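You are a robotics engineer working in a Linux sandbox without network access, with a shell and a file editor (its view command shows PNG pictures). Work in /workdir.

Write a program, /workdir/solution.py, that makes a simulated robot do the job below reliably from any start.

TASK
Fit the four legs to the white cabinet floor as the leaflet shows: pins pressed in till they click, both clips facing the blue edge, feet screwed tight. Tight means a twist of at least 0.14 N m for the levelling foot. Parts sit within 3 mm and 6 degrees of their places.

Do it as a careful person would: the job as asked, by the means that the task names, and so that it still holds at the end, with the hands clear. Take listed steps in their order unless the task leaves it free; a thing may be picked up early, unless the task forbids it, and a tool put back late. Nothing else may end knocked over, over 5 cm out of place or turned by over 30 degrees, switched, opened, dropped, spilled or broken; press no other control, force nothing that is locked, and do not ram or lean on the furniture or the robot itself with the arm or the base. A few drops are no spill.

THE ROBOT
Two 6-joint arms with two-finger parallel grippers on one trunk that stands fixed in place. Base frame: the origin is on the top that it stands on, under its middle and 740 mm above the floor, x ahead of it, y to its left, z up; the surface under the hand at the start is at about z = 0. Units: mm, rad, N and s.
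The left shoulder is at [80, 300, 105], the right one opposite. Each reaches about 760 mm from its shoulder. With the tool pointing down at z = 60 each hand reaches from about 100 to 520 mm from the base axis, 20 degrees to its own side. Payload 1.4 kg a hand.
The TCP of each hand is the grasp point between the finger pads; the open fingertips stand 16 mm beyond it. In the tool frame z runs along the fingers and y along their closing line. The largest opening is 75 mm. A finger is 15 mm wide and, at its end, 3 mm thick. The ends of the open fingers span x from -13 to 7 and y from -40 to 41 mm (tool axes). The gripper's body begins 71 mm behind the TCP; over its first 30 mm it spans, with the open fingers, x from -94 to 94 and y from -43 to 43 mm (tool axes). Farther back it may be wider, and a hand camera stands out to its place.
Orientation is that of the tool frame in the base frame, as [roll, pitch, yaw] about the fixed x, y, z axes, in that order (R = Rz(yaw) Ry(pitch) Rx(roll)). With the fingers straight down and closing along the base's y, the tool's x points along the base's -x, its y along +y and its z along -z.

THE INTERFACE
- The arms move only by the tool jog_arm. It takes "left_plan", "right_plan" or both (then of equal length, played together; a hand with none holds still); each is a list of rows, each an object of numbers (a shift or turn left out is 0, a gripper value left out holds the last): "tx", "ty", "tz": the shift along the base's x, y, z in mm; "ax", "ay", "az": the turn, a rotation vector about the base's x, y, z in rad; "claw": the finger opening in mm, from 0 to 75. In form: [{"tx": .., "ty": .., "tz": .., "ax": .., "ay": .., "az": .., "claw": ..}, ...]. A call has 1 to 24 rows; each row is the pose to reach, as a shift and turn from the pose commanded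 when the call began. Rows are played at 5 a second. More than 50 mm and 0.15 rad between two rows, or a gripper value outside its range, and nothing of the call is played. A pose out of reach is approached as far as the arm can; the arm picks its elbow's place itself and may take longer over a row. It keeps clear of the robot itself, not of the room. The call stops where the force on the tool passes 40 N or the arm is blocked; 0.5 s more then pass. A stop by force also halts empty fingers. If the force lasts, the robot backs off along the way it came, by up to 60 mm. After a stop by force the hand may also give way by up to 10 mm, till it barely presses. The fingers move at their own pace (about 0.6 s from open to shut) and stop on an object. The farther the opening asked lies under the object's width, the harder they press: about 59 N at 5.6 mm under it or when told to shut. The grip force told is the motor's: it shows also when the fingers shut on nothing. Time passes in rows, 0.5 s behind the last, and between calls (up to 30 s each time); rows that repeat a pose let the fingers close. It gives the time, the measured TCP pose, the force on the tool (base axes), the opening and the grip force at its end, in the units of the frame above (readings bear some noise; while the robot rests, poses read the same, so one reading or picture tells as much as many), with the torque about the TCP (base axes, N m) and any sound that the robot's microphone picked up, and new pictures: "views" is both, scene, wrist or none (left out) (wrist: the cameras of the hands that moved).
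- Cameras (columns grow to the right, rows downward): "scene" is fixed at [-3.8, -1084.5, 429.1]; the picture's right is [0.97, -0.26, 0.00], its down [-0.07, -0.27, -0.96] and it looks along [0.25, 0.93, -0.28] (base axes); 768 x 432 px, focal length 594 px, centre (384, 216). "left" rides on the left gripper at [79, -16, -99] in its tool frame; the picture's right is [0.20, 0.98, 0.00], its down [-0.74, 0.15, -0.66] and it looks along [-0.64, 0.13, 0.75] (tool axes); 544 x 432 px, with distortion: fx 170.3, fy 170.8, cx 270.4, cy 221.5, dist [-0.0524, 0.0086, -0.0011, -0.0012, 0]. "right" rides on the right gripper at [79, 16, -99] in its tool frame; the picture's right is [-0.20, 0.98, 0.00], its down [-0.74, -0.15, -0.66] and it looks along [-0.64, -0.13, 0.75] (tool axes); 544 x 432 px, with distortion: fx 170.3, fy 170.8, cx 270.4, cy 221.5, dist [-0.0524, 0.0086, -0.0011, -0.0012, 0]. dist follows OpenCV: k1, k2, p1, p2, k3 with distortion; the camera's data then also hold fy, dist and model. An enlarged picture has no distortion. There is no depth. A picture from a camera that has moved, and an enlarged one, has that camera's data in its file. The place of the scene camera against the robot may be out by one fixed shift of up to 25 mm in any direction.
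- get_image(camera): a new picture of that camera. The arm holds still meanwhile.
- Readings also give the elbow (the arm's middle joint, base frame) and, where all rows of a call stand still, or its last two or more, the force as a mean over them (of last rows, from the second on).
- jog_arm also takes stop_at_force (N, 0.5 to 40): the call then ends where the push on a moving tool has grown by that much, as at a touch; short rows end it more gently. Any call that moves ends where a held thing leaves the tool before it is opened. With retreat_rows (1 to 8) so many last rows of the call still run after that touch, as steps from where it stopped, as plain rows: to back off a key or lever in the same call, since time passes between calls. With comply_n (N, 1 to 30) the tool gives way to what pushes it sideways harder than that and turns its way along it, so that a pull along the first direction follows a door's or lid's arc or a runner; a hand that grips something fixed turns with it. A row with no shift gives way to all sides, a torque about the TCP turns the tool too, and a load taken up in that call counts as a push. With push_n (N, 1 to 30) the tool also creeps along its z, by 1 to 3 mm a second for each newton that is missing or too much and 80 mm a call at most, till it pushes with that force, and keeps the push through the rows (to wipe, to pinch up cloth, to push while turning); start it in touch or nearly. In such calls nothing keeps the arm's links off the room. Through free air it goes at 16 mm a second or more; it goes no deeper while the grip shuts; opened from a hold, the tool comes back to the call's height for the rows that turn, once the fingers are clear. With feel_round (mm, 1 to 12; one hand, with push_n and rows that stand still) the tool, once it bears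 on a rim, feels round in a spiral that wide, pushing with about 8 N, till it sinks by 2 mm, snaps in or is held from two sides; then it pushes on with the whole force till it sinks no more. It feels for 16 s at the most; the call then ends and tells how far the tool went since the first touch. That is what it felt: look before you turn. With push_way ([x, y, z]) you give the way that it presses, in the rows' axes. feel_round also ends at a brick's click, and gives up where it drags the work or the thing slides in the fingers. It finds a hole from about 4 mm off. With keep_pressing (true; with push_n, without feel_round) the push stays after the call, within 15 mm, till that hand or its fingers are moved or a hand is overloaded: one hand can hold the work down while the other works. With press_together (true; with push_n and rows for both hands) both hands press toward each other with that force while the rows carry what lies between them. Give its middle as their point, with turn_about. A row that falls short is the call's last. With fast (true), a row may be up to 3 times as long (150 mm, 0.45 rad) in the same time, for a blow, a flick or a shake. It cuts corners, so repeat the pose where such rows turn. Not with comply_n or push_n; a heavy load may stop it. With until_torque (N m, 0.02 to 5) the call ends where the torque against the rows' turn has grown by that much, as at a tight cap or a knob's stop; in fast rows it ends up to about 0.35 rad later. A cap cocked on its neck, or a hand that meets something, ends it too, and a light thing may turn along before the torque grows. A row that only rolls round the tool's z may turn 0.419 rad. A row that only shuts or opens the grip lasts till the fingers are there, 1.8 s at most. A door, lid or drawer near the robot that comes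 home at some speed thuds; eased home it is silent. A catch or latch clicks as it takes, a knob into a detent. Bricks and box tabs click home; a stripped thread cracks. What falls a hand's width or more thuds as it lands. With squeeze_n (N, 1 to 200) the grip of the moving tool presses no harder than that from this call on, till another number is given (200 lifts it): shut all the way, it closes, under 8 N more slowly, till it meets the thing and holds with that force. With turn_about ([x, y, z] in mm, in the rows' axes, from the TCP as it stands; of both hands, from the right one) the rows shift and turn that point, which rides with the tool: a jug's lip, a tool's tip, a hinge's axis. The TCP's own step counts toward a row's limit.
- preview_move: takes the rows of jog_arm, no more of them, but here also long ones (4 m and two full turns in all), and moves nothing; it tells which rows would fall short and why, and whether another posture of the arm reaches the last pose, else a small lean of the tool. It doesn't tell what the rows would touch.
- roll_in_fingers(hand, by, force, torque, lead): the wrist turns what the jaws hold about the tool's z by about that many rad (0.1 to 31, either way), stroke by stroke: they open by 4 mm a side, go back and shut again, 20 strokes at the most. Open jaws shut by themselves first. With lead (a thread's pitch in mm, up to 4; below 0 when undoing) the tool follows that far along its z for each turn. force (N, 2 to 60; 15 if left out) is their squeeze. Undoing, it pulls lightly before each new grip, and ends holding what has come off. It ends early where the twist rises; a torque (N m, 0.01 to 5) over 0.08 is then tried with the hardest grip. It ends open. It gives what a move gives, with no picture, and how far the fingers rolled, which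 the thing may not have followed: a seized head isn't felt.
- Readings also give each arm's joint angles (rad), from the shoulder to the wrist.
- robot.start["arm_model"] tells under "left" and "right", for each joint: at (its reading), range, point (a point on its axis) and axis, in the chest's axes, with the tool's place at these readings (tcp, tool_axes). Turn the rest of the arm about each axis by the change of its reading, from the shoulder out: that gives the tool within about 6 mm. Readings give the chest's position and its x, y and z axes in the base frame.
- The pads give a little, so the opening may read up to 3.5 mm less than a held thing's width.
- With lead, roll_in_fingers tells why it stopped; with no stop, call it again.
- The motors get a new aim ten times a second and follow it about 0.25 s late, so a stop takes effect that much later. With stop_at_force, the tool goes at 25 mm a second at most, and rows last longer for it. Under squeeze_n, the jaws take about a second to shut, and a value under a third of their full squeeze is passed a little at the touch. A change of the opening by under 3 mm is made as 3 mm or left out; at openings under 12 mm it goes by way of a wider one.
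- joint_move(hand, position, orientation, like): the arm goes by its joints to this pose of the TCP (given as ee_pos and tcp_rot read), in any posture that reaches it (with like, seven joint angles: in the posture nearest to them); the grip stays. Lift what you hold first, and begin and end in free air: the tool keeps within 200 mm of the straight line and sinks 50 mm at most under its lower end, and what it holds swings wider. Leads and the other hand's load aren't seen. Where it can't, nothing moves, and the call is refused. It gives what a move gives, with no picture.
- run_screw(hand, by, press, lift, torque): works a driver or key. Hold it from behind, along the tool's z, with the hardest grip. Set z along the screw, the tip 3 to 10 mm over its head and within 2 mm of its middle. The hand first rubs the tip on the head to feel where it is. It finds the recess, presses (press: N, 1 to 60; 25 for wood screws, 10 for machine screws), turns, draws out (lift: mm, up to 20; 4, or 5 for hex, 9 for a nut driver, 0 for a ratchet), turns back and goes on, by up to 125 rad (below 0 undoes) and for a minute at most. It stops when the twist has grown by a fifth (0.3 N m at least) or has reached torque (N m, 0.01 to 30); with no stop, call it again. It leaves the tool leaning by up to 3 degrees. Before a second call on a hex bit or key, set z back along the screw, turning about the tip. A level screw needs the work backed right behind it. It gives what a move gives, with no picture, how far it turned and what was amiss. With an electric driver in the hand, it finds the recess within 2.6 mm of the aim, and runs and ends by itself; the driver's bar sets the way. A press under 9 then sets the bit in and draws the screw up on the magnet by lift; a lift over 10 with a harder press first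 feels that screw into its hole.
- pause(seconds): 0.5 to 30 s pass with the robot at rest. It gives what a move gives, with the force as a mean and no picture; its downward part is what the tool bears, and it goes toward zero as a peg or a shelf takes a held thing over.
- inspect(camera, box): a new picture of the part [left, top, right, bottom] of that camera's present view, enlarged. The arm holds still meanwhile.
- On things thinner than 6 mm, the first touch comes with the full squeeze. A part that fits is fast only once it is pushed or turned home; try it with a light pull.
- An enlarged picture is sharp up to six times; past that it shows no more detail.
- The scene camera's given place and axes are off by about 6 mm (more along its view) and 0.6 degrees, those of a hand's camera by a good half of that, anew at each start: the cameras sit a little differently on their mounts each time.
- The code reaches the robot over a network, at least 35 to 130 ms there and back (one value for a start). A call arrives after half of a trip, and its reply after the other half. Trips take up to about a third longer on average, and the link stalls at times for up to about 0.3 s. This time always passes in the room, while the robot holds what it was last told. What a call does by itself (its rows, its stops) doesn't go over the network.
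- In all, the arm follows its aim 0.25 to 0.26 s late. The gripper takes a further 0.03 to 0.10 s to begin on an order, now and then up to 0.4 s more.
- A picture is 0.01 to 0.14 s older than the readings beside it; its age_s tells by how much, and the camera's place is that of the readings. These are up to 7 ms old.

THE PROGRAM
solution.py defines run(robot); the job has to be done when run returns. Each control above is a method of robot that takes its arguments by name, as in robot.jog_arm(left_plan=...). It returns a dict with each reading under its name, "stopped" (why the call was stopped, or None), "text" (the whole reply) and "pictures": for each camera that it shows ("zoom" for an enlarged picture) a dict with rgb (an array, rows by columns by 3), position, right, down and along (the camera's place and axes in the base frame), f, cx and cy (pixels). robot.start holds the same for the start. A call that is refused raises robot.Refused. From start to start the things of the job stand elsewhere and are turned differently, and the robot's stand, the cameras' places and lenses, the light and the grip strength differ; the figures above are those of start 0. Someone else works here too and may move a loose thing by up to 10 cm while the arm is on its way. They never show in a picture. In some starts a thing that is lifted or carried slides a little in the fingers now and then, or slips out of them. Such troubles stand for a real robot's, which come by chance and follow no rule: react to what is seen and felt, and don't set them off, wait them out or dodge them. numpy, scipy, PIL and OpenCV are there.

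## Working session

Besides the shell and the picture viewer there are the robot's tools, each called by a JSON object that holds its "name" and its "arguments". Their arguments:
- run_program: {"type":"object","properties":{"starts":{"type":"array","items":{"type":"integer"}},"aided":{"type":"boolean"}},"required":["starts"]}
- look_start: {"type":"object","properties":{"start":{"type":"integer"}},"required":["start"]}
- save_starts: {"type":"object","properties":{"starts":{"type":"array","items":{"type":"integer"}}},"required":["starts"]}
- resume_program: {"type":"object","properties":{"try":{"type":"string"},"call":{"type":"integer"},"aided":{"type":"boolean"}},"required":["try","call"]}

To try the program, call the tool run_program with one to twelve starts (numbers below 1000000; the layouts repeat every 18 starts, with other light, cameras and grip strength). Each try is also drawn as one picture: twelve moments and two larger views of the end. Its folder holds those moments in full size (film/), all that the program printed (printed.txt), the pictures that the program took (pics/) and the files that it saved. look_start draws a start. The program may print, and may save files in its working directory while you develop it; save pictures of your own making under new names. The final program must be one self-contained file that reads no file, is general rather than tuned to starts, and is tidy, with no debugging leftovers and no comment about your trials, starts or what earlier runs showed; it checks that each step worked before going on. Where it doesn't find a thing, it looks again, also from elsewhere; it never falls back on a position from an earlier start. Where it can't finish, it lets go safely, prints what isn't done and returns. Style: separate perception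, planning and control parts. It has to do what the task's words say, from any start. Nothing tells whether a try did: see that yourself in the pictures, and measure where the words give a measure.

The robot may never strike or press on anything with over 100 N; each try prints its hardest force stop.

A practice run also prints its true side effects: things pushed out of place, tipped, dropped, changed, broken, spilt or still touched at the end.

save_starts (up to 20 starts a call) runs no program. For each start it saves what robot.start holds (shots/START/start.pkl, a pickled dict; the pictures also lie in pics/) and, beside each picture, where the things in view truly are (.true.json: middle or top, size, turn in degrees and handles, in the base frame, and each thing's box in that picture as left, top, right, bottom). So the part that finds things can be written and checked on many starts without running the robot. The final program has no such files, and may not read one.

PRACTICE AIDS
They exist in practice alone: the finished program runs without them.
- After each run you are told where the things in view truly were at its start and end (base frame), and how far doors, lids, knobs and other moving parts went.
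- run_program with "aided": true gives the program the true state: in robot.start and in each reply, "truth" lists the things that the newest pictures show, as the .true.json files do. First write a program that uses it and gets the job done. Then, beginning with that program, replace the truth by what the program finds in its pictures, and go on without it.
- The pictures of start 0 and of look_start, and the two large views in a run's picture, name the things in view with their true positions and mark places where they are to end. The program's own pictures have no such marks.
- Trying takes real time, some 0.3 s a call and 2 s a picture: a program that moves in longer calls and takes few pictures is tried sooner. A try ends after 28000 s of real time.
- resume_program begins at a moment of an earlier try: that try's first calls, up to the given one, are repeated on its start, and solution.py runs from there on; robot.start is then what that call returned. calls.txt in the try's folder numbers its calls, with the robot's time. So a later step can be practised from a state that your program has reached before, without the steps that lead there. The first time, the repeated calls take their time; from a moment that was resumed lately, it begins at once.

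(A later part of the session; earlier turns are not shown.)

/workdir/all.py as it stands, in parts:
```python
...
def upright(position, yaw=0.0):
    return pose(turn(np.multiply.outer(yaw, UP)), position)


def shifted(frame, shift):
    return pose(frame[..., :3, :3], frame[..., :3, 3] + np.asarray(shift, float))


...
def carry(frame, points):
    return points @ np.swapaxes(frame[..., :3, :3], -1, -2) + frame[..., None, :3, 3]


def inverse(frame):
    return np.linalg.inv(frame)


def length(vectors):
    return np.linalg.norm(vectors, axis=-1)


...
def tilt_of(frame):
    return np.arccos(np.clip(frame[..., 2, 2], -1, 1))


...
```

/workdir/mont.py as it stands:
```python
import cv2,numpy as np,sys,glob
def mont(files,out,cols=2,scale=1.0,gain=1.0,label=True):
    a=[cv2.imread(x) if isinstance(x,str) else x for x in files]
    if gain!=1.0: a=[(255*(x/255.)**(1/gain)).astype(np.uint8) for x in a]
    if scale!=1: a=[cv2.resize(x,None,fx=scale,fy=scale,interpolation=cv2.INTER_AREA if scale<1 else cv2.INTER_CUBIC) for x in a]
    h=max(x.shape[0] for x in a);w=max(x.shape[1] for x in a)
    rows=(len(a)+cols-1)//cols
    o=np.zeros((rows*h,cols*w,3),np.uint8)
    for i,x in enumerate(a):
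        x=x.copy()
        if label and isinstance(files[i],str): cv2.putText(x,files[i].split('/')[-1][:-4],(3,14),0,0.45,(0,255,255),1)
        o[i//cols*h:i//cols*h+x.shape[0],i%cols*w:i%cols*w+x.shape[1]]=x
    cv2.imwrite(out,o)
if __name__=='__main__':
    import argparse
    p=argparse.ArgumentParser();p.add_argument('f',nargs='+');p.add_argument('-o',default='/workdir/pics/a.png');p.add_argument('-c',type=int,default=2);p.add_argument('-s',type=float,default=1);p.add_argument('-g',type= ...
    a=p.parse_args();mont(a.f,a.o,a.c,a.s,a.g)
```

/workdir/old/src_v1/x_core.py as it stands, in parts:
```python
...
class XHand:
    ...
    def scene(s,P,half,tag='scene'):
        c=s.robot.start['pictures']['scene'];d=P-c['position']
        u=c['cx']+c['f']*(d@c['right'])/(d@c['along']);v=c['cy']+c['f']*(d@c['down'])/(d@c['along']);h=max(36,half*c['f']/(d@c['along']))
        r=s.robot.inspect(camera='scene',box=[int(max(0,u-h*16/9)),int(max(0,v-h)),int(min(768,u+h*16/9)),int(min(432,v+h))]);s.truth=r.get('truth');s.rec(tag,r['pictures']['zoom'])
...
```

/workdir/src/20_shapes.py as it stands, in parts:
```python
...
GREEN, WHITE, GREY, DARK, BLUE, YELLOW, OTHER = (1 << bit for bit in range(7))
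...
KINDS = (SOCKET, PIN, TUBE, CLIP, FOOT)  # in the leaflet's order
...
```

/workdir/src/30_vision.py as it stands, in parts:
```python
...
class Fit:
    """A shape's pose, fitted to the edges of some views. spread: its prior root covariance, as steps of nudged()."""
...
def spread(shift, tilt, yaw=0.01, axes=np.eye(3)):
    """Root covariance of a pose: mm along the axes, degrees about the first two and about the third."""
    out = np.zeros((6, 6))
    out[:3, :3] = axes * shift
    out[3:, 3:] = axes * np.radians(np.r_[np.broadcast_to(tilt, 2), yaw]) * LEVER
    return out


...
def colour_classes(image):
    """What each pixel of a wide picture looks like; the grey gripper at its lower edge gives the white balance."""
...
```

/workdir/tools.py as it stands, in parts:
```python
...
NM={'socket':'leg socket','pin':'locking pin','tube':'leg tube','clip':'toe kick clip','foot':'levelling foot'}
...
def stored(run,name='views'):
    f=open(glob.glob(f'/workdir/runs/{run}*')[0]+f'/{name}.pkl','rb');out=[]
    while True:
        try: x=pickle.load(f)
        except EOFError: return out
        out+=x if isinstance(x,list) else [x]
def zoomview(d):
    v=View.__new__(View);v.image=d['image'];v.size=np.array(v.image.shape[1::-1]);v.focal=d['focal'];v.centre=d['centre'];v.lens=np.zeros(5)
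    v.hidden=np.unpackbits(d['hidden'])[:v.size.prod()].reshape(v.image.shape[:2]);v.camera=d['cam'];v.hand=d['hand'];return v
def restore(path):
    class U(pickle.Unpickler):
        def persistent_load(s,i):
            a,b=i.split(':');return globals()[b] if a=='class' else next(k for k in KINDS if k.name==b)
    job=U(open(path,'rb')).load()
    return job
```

View /workdir/pics/a.png

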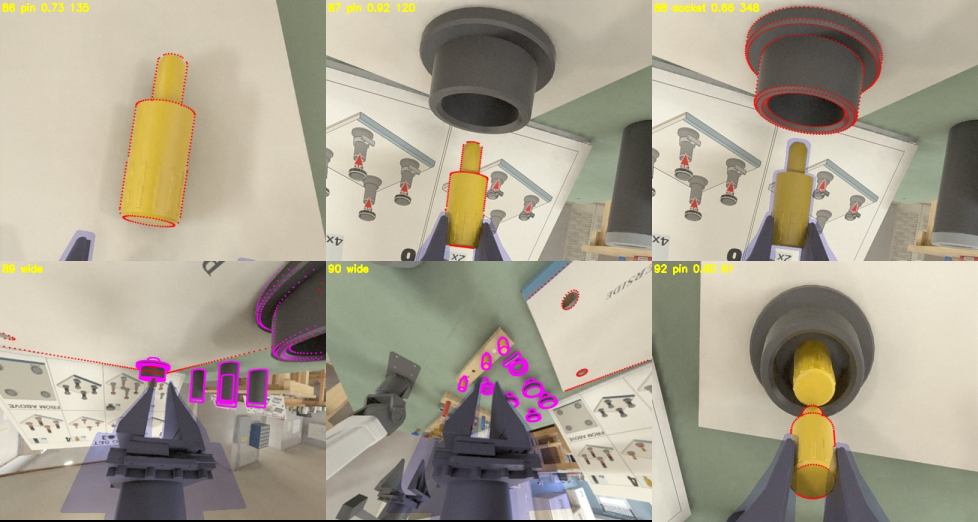

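```bash
cd /workdir && sed -n '495,560p' runs/028_start212/out.txt | sed 's/  */ /g' | grep -v "^ *v[0-9]* wide\|look_down_on\|TRUTH" | cut -c1-150 | tail -28; ls runs/028_start201/*.pkl; sed -n '1255,1276p' runs/028_start201/out.txt | sed 's/  */ /g' | cut -c1-140
```

```text
 low_route [50, 36, 35, 36, 36, 36, 36, 36, 53, 63] 0.6s
 ~36 [354.9 335.4 99.1]y14 miss [-1.1 1.1 -1. 0. 0. 0.1] push 0.0 F [0.9 0.2 0.1] Tz 0.0 gap 14.5 load z 53.8 
 line_up 3 [c262 t404 r930]
 v119 pin sup 0.91 n 124 at [366.3 339.4 51.2] d [ 1. 1.3 -2.6 1.7 -0.4 -0. ] 0.1s pin:[381, 335] z[51, 96] t2 y-77
 v120 socket sup 0.68 n 357 at [366.7 338.3 6.5] d [-0. 1.3 -0.5 -0.1 0.4 0. ] 0.3s socket:[381, 335] z[7, 42] t0 y63
 -> [366.8 338.3 -0.5]y-6
 ~1 [354.2 335. 97.9]y15 miss [-1.3 -0.7 -1.2 0.1 0.1 0.2] push 0.0 F [ 0. -0.4 -0.2] Tz 0.01 gap 14.5 load z 49.8 
 ~3 [355.4 335.1 73.5]y15 miss [-0.1 -0.5 0.2 0. 0.2 -0.1] push 0.0 F [-0.8 0.3 1.1] Tz 0.04 gap 14.5 load z 25.4 
 ~5 [353. 336.1 60. ]y15 miss [-2.5 0.4 -0.3 -0.2 0.4 -0.1] push 5 F [-3.5 -1.6 9. ] Tz 0.01 gap 14.5 load z 11.9 
 -> [366.8 338.3 -0.5]y-6
 ~2 [349.5 335. 51.3]y15 miss [-6. -0.7 -6.5 -0.2 1.8 -0.1] push 15 F [ 1.3 1.1 13.3] Tz -0.05 gap 14.5 load z 2.9 
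 HEARD snap
 ~1 [347.9 336.5 45.1]y15 miss [-7.6 0.8 -3.6 0.1 2.2 -0. ] push 21 F [-8.9 -1.1 27.2] Tz 0.03 gap 14.5 load z -3.3 snap 
 let_go [c268 t411 r955]
 ~3 [355.9 335.7 55.7]y15 miss [ 8.1 -0.8 10.8 -0. -2.5 -0.2] push 0.0 F [-0.2 -1.3 6.8] Tz 0.06 gap 14.5 load z 7.8 
 fingers 20 -> 20.5 0.0N 
 ~5 [322. 331.2 66.1]y15 miss [ -6.6 1.8 -10.6 0.1 -0.6 -0.2] push 0.0 F [1.1 1. 1. ] Tz -0.02 gap 20.5 
 SETBACK the left hand met something (it fell short)
 recover the left hand met something (it fell short) pin [c271 t416 r970]
 fetch pin 3 [c272 t416 r971]
 NOT FOUND
 plan_fetch (left pin@[181.5 38.9 5. ] lean0q0)
 pick left pin@[181.5 38.9 5. ] lean0q0 [c272 t416 r972]
 ~19 [178.7 38.9 124.4]y-120 miss [-2.7 -0.3 -0.6 -0. -0.4 0.1] push 0.0 F [-0.4 1. 0.9] Tz 0.03 gap 20.5 
 check_surroundings view [c275 t426 r985]
 ~2 [179.4 39.9 84.7]y-110 miss [-2. 0.8 -1.3 0. 0.2 0.3] push 0.0 F [-0.5 -0.8 0.6] Tz 0.0 gap 34.5 
 v123 pin sup 0.80 n 130 at [182. 39.8 5.6] d [ 0.5 0.9 0.6 0.5 -0.2 -0. ] 0.2s pin:[195, 38] z[5, 49] t0 y-90
 ~4 [181.4 41.5 50.5]y-110 miss [-0.6 1.4 -1.1 0.4 -0.2 0.2] push 0.0 F [0. 0.8 0.6] Tz 0.01 gap 34.5 
runs/028_start201/job0099.pkl
runs/028_start201/job0138.pkl
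runs/028_start201/job0206.pkl
runs/028_start201/job0396.pkl
runs/028_start201/job0488.pkl
runs/028_start201/job0565.pkl
runs/028_start201/jogs.pkl
runs/028_start201/moves.pkl
runs/028_start201/views.pkl
 fetch tube 1 [c565 t980 r2122]
 plan_fetch (left tube@[432.2 678.4 16. ] lean-43q0)
 pick left tube@[432.2 678.4 16. ] lean-43q0 [c565 t980 r2124]
 look_down_on [392.3 676.3 0. ] [-1. 0.6 1.6 0.4 0.9 -0.8] [c565 t980 r2124]
 ~13 [326.7 653.1 127.4]y20 miss [ 2.4 1.6 2.5 0.7 -0.3 -0. ] push 0.0 F [-0.2 -0.7 0.1] Tz 0.04 gap 46.1 
 v337 wide [326.7 653.1 127.4]y20
 check_surroundings view [c567 t986 r2133]
 v338 socket sup 0.65 n 429 at [300.3 660.7 0.1] d [ 0.5 -1. 0.1 -0. 0.2 0. ] 0.2s socket:[306, 661] z[0, 35] t0 y-63
 ~8 [341.8 672.9 44.8]y3 miss [-1.1 -0.7 -0.6 -0.2 0.1 -0. ] push 0.0 F [-1.4 -3.9 0.6] Tz 0.04 gap 41.0 
 v339 tube sup 0.58 n 48 at [432.9 671.2 15.1] t87/-176 d [ 0.7 -7.2 -0.9 -0.1 2.8 0.6] 0.2s tube:[481, 598] z[-6, 38] t90 y-57
 begin_search tube [432.2 678.4 16. ] [c570 t989 r2139]
 SETBACK a tube is gone from its place
 recover a tube is gone from its place tube [c570 t989 r2139]
 v340 wide [341.8 672.9 44.8]y3
 TRUTH socket[231,460,25]t0y-105 tube[372,573,40]t0y-70 clip[285,158,7]t0y-72 socket[282,618,19]t10y-81 clip[268,28,7]t0y-69 tube[373,536,16
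 fetch tube 1 [c571 t989 r2140]
 take_stock [c571 t989 r2140]
 visit [432.2 678.4 0. ] [c571 t989 r2140]
 look_down_on [432.2 678.4 0. ] [c571 t989 r2140]
 ~8 [375.9 631.7 125.3]y40 miss [-0.9 -0.2 0.3 0.2 0.1 0.4] push 0.0 F [-2. 0. -1.9] Tz -0.05 gap 41.0 
 v341 wide [375.9 631.7 125.3]y40
 proposals tube 420,604 360,572 296,624 268,644 396,560 712,624 412,512 384,596 660,696 0.2s
```

```bash
cd /workdir && f(){ sed -n "$2p" runs/028_start$1/out.txt | sed 's/  */ /g' | grep "DROP\|proposals\|examine\| sup \|wide" | cut -c1-140 | head -$3; echo; }; f 199 936,1037 14; f 209 1369,1454 10; f 205 186,362 12; f 210 294,497 12; f 198 440,520 12; f 210 958,1031 10; f 201 292,379 10
```

```text
 DROP clip [215.8 254.2 37.3]y-19 tilt 0
 v203 wide [215.7 253.8 57.5]y-19
 v204 wide [215.5 253. 125.7]y-60
 proposals clip 288,252 208,372 136,168 324,376 148,308 24,44 -16,52 164,220 40,8 328,164 244,276 160,140 0.1s
 examine clip [288. 252. 18.] [c472 t739 r1663]
 v205 wide [288.8 252.2 123.8]y-60
 v206 clip sup 0.16 n 28 at [293.8 227.2 48. ] t86/29 d [ 3.5 -9.5 -0. 1.8 -3.2 -0.8] 1.6s clip:[221, 257] z[18, 32] t0 y-108
 v207 clip sup 0.03 n 7 at [295.4 242.2 18. ] y-0 d [-0.6 2.2 0. -0. -0. -0. ] 0.2s clip:[221, 257] z[18, 32] t0 y-108
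 examine clip [208. 372. 18.] [c475 t741 r1668]
 v208 wide [205.5 373.2 124.8]y-20
 v209 clip sup 0.00 n 0 at [210.6 384.5 48. ] t90/-95 d [0. 0. 0. 0. 0. 0.] 1.8s clip:[221, 257] z[18, 32] t0 y-108
 v210 clip sup 0.00 n 0 at [210. 378. 18.] y0 d [0. 0. 0. 0. 0. 0.] 0.1s clip:[221, 257] z[18, 32] t0 y-108
 examine clip [136. 168. 18.] [c478 t745 r1677]
 v211 wide [134.4 167.4 125.2]y20

 DROP clip [323.1 250. 52.1]y-6 tilt 35
 v354 wide [312.3 250.9 67.1]y-6
 v355 wide [313.2 250.4 123.9]y80
 proposals clip 364,432 340,240 404,284 280,348 224,312 356,472 272,392 248,264 296,232 276,304 348,516 212,356 0.2s
 examine clip [364. 432. 18.] [c661 t998 r2203]
 v356 wide [353.9 415.4 124.8]y60
 v357 clip sup 0.09 n 13 at [363.3 450.7 48.6] t91/163 d [11. 2.4 0.6 -0.2 -0.9 -1.7] 2.3s clip:[319, 249] z[18, 32] t0 y-97
 v358 clip sup 0.04 n 11 at [352. 453.6 17.8] y-0 d [ 6. 3.6 -0.2 -0. -0.1 -0. ] 0.2s clip:[319, 249] z[18, 32] t0 y-97
 examine clip [340. 240. 18.] [c664 t1000 r2211]
 v359 wide [339.2 240. 124.9]y60

 DROP socket [333. 463.4 70.4]y10 tilt 34
 v056 wide [314.8 467.2 100.3]y-10
 v057 wide [315.6 467.2 125.4]y-80
 proposals socket 348,456 284,396 272,504 252,360 348,396 232,404 -4,128 396,388 0.3s
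 examine socket [348. 456. 0.] [c99 t122 r334]
 v058 wide [347. 454.4 124.5]y-80
 v059 socket sup 0.23 n 137 at [346.1 456.2 2.8] t28/148 d [-5.4 3.5 -2.5 3.1 2.2 0.8] 3.5s socket:[336, 465] z[-5, 42] t9 y-61
 v060 socket sup 0.32 n 177 at [341.2 459.9 0.9] d [-2.8 1.9 0.9 -0.5 0.5 -0. ] 0.5s socket:[336, 465] z[-5, 42] t9 y-61
 examine socket [284. 396. 0.] [c102 t124 r344]
 v061 wide [285.1 396.7 126.5]y-60
 v062 socket sup 0.31 n 91 at [312.5 383.3 34.3] t106/89 d [10.5 3.9 2.7 2.5 -0.4 -1.1] 3.0s socket:[336, 465] z[-5, 42] t9 y-61
 v063 socket sup 0.02 n 15 at [315.9 382.1 0. ] d [ 13.9 -13.9 0. -0. -0. -0. ] 0.3s socket:[336, 465] z[-5, 42] t9 y-61

 DROP socket [157.2 430.2 69.9]y-17 tilt 35
 v078 wide [139.6 422.4 100.6]y23
 v079 wide [139. 421. 123.4]y100
 proposals socket 124,420 -40,352 -76,404 188,348 -100,456 -80,512 0.2s
 examine socket [124. 420. 0.] [c153 t205 r508]
 v080 socket sup 0.25 n 170 at [124.1 424.5 3. ] t29/-28 d [ 8. -0.1 -2.3 -1.9 -1.9 0.4] 2.6s socket:[140, 422] z[0, 36] t1 y-80
 v081 socket sup 0.74 n 499 at [129.9 421.8 -1.1] d [ 5.9 1.8 -1.1 0.2 -0.9 0. ] 0.2s socket:[140, 422] z[0, 36] t1 y-80
 v082 socket sup 0.74 n 501 at [129.9 421.8 -1.1] d [-0. -0. -0. 0.2 -0.9 0. ] 0.2s socket:[140, 422] z[0, 36] t1 y-80
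 examine socket [-40. 352. 0.] [c155 t205 r517]
 v083 wide [-39.4 351.1 126.3]y120
 v084 socket sup 0.12 n 29 at [ 4.1 313.6 33.1] t110/123 d [ 16.6 -12.8 1.5 -1.7 0. -2.3] 2.1s socket:[140, 422] z[0, 36] t1 y-80
 v085 socket sup 0.03 n 21 at [-14.7 328.1 -0.4] d [ 7.3 -11.9 -0.4 0.1 -0. 0. ] 0.2s socket:[140, 422] z[0, 36] t1 y-80

 DROP pin [ 270.1 -102.9 45.8]y-30 tilt 34
 v099 wide [ 292.7 -115.9 84.1]y-30
 v100 wide [ 292.7 -115.9 84.1]y-30
 v101 wide [ 293.3 -116.6 124.7]y40
 proposals pin 312,-144 328,-160 0.1s
 examine pin [ 312. -144. 0.] [c233 t366 r815]
 v102 pin sup 0.74 n 116 at [ 329.5 -171.3 8.3] t89/97 d [3.6 0.7 0. 0.6 0.1 1.9] 0.9s pin:[195, -162] z[5, 49] t0 y-90
 v103 pin sup 0.18 n 30 at [ 315.4 -137.1 4.8] d [-8.6 12.9 -0.2 0.3 0.2 -0. ] 0.1s pin:[195, -162] z[5, 49] t0 y-90
 v104 pin sup 0.73 n 115 at [ 329.6 -171.3 8.1] t89/97 d [ 0.1 -0. -0.2 0.3 0. 0.1] 0.2s pin:[195, -162] z[5, 49] t0 y-90
 examine pin [ 328. -160. 0.] [c235 t366 r818]
 v105 pin sup 0.74 n 117 at [ 329.5 -171.3 8.2] t89/97 d [ 3.6 0.6 -0.1 0.7 0.1 2. ] 1.0s pin:[195, -162] z[5, 49] t0 y-90
 v106 pin sup 0.19 n 31 at [ 315.3 -137.1 4.9] d [-8.7 12.9 -0.1 0.5 0.1 -0. ] 0.1s pin:[195, -162] z[5, 49] t0 y-90

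 DROP pin [210.3 137.4 53.6]y16 tilt 0
 v238 wide [210. 137.2 99.9]y-54
 v239 wide [208.7 136.8 124. ]y-0
 proposals pin 212,136 232,140 380,-140 0.2s
 examine pin [212. 136. 18.] [c428 t769 r1577]
 v240 pin sup 0.35 n 65 at [228.2 162.7 23.8] t90/-92 d [16.3 6.8 -2.5 0.4 -0. 3. ] 1.2s pin:[224, 139] z[18, 62] t0 y-74
 v241 pin sup 0.39 n 64 at [216.9 138.2 6.1] d [6.9 4.2 1.1 0.1 0.1 0. ] 0.2s pin:[224, 139] z[18, 62] t0 y-74
 examine pin [232. 140. 18.] [c429 t769 r1580]
 v242 pin sup 0.28 n 43 at [189.1 131.8 30.8] t93/12 d [-3.2 1.6 4.6 -0.6 3.2 1.6] 1.7s pin:[224, 139] z[18, 62] t0 y-74
 v243 pin sup 0.39 n 65 at [216.9 138.2 6.2] d [ 2.9 4.2 1.2 0.1 0.1 -0. ] 0.2s pin:[224, 139] z[18, 62] t0 y-74

 DROP socket [248.1 599.8 36.7]y4 tilt 34
 v078 wide [229.3 591.5 65. ]y24
 v079 wide [230.8 592.1 127.5]y-40
 proposals socket 280,608 396,532 0.3s
 examine socket [280. 608. 0.] [c156 t206 r520]
 v080 wide [281.9 606.5 125. ]y-60
 v081 socket sup 0.22 n 127 at [282.5 612. 5.4] t31/145 d [-5. 11.2 0.2 0.4 0.7 -0. ] 2.9s socket:[282, 618] z[-5, 42] t10 y-81
 v082 socket sup 0.25 n 141 at [275.9 615.7 0.7] d [-4.1 9.7 0.7 0.4 -0.3 -0. ] 0.2s socket:[282, 618] z[-5, 42] t10 y-81
 examine socket [396. 532. 0.] [c159 t208 r529]
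 v083 wide [396.7 531.8 124.8]y-80
```

```bash
cd /workdir && sed -n 1,25p t15.py; cat > t18.py <<'E'
from tools import *
PAL=np.zeros((256,3),np.uint8)
for k,c in {GREEN:(0,160,0),WHITE:(255,255,255),GREY:(150,150,150),DARK:(40,40,40),BLUE:(255,0,0),YELLOW:(0,255,255),OTHER:(200,0,200)}.items(): PAL[k]=c
ims=[]
for run,n in (('028_start199',204),('028_start209',355),('028_start198',int(sys.argv[1]))):
    d=[x for x in stored(run) if x['n']==n][0]
    ims+=[d['image'][...,::-1].copy(),PAL[colour_classes(d['image'])]]
cv2.imwrite('pics/a.png',cv2.resize(np.hstack([np.vstack(ims[i:i+2]) for i in (0,2,4)]),None,fx=.75,fy=.75,interpolation=cv2.INTER_AREA))
E
sed -n 1151,1165p runs/028_start198/out.txt | grep wide | cut -c1-60
```

```text
from tools import *
PAL=np.zeros((128,3),np.uint8)
for c,col in {GREEN:(60,160,60),WHITE:(255,255,255),GREY:(140,140,140),DARK:(20,20,20),BLUE:(255,100,0),YELLOW:(0,255,255),OTHER:(200,0,200)}.items(): PAL[c]=col
def wide(d,n,kin={}):
    st=start_of(n);k=kin.setdefault((n,d['side']),Kinematics(st,d['side']));p=dict(st['pictures'][d['side']]);p['rgb']=d['image'];v=View(p,k,d['q']);v=v.without([(v.hand,hand_hulls(d['gap']))],.6);v.colours=colour_classes(v.image);return v
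if __name__=='__main__':
  ims=[]
  for n in (200,203,214):
    V=[d for d in stored(f'028_start{n}') if d['name']=='wide']
    for i,d in enumerate(V):
        v=wide(d,n);eye=v.camera[:2,3];near,score=likeliest([v],BOARD.patches,table_grid(eye-480,eye+480,24,np.arange(24)*np.pi/12));f=find_board(v)
        print(n,i,d['side'],near[:2,3],round(score,2),f and (f.support,f.count))
        if i in (0,2): ims.append(PAL[v.colours])
  cv2.imwrite('pics/a.png',cv2.resize(np.vstack([np.hstack(ims[0::2]),np.hstack(ims[1::2])]),None,fx=.65,fy=.65,interpolation=cv2.INTER_AREA))
  v265 wide [282.3   0.9  67.6]y-16
     v266 wide [282.9   0.2 125.7]y60
```

```bash
cd /workdir && python t18.py 266
```

```text
(no output)
```

View /workdir/pics/a.png

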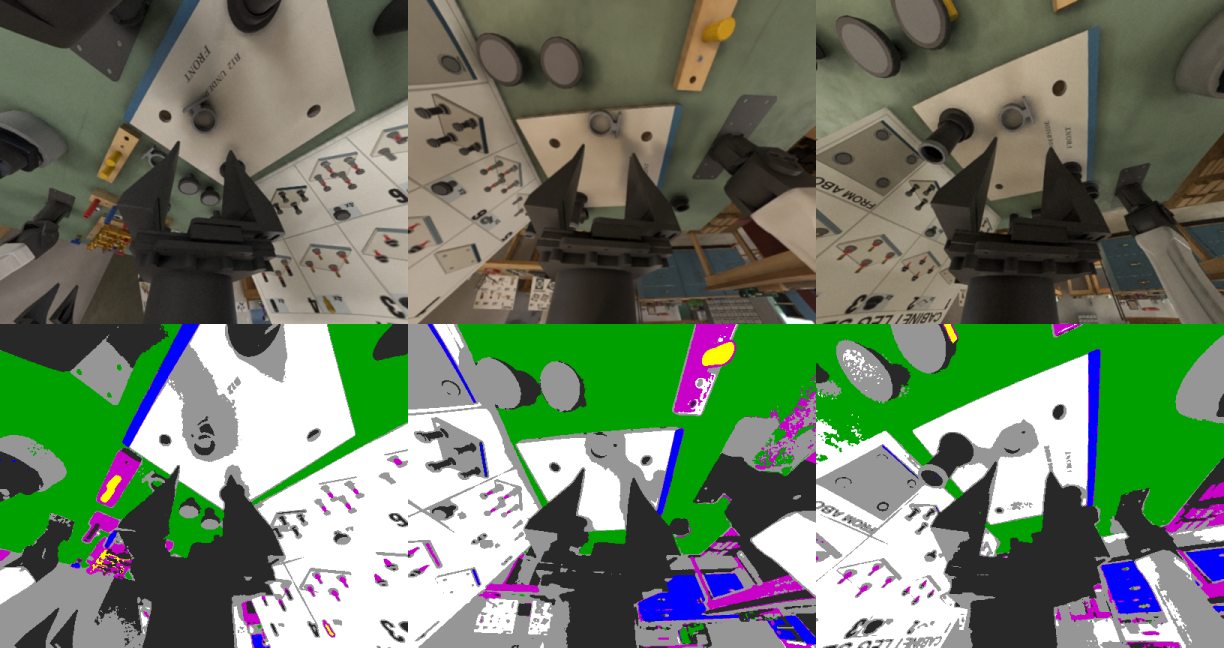

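```bash
cd /workdir && cat > t19.py <<'E'
from tools import *
rows=[]
for n in (198,199,201,205,207,209,210,211,212):
    run=f'028_start{n}';job=restore(sorted(glob.glob(f'runs/{run}/job*.pkl'))[0]);V=stored(run)
    for d in V:
        if d['name'] in NM and np.ndim(d['priors'])==3 and d['step']==1.6 and d['support']>=.38 and d['truth']:
            k=next(k for k in KINDS if k.name==d['name']);f=d['frame'];mid=f[:3,3]+f[:3,2]*k.shape.height/2
            b=[x for x in d['truth'] if x['name']=='cabinet floor']
            if b:
                B=upright([*b[0]['centre'][:2],0],np.radians(b[0]['yaw']+90));mid=carry(shifted(B,B[:3,0])@inverse(job.scene.board),mid[None])[0]
            c=[x for x in d['truth'] if x['name']==NM[k.name]]
            x=min(c,key=lambda x:length(np.array(x['centre'])-mid)) if c else None
            ok=x and length(np.array(x['centre'])-mid)<(12 if b else 22) and abs(x['tilt']-np.degrees(tilt_of(f)))<15
            ft=Fit(k.shape,[zoomview(d)],f,spread(1,1),reaches=(1.5,))
            rows.append((k.name,bool(ok),round(d['support'],2),int(ft.count),int(np.degrees(tilt_of(f))),n,d['n']))
for k in NM:
    for ok in (True,False): print(k,ok,' '.join(f'{r[2]}/{r[3]}'+(f'(t{r[4]},{r[5]}.{r[6]})' if (not ok and r[2]>.5) or (ok and r[2]<.5) else '') for r in sorted(rows,key=lambda r:r[2]) if r[0]==k and r[1]==ok))
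E
python t19.py
```

```text
socket True 0.6800000071525574/374 0.7200000286102295/430 0.7300000190734863/194 0.7300000190734863/211 0.7400000095367432/416 0.75/421 0.7599999904632568/187 0.7599999904632568/210 0.7699999809265137/226 0.7699999809265137/433 0.7799999713897705/227 0.7799999713897705/226 0.7799999713897705/456 0.800000011920929/212 0.800000011920929/214 0.8299999833106995/222
socket False 0.3799999952316284/176 0.38999998569488525/145 0.38999998569488525/145 0.38999998569488525/145 0.4099999964237213/147 0.46000000834465027/113 0.47999998927116394/175 0.8100000023841858/143(t179,212.52) 0.8799999952316284/165(t179,198.67)
pin True 0.46000000834465027/83(t97,205.332) 0.5799999833106995/106 0.800000011920929/123 0.800000011920929/123 0.800000011920929/123 0.8100000023841858/123 0.8199999928474426/153 0.8299999833106995/151 0.8500000238418579/130 0.8600000143051147/136 0.8600000143051147/129 0.8600000143051147/162 0.8700000047683716/161 0.8799999952316284/137 0.8799999952316284/138 0.8899999856948853/140 0.9100000262260437/128 0.9100000262260437/135 0.9399999976158142/144
pin False 0.38999998569488525/63 0.4000000059604645/63 0.4399999976158142/69 0.6399999856948853/120(t90,198.442) 0.6499999761581421/127(t90,198.144) 0.7099999785423279/106(t93,198.113) 0.7099999785423279/107(t92,198.371) 0.7300000190734863/111(t92,198.305) 0.7400000095367432/115(t89,198.102) 0.7400000095367432/116(t89,198.105) 0.75/114(t92,198.308) 0.8199999928474426/49(t88,198.181) 0.8199999928474426/51(t88,198.183) 0.8199999928474426/152(t90,201.129) 0.8299999833106995/141(t90,198.160) 0.8299999833106995/54(t88,198.212) 0.8399999737739563/56(t88,198.136) 0.8600000143051147/48(t88,198.216) 0.8700000047683716/55(t88,198.427) 0.8799999952316284/49(t88,198.189) 0.8999999761581421/133(t90,201.200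)
tube True 0.4099999964237213/79(t79,210.314) 0.6399999856948853/217 0.6600000262260437/216 0.6899999976158142/229 0.7300000190734863/141 0.7400000095367432/119 0.75/171 0.7599999904632568/236 0.7799999713897705/150 0.7900000214576721/221 0.8199999928474426/67 0.8299999833106995/160 0.8299999833106995/156 0.8399999737739563/204 0.8399999737739563/210 0.8899999856948853/195
tube False 0.3799999952316284/84 0.38999998569488525/80 0.4000000059604645/69 0.4099999964237213/77 0.41999998688697815/92 0.4300000071525574/122 0.4300000071525574/120 0.4399999976158142/123 0.4399999976158142/123 0.4399999976158142/124 0.4399999976158142/64 0.4399999976158142/122 0.44999998807907104/82 0.44999998807907104/134 0.46000000834465027/90 0.46000000834465027/83 0.47999998927116394/129 0.49000000953674316/139 0.5/63 0.6200000047683716/68(t93,201.324)
clip True 
clip False 0.38999998569488525/79 0.4099999964237213/104 0.41999998688697815/98 0.44999998807907104/94 0.5099999904632568/112(t93,209.517) 0.5199999809265137/119(t88,209.479) 0.5299999713897705/120(t90,199.449) 0.550000011920929/68(t92,199.247) 0.5899999737739563/41(t89,198.295) 0.6499999761581421/163(t90,199.350) 0.6899999976158142/159(t96,199.240) 0.699999988079071/158(t100,199.261) 0.699999988079071/158(t101,199.297) 0.699999988079071/161(t96,199.381) 0.699999988079071/159(t93,199.404) 0.699999988079071/161(t99,209.393) 0.7099999785423279/160(t100,209.385) 0.7599999904632568/160(t86,205.230)
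foot True 0.6800000071525574/167 0.7200000286102295/151 0.7799999713897705/127 0.7799999713897705/181 0.8600000143051147/195
foot False 0.38999998569488525/56 0.4000000059604645/60 0.4000000059604645/86 0.4099999964237213/79 0.4099999964237213/87 0.4300000071525574/48 0.4300000071525574/89 0.4399999976158142/87 0.550000011920929/137(t62,198.438)
```

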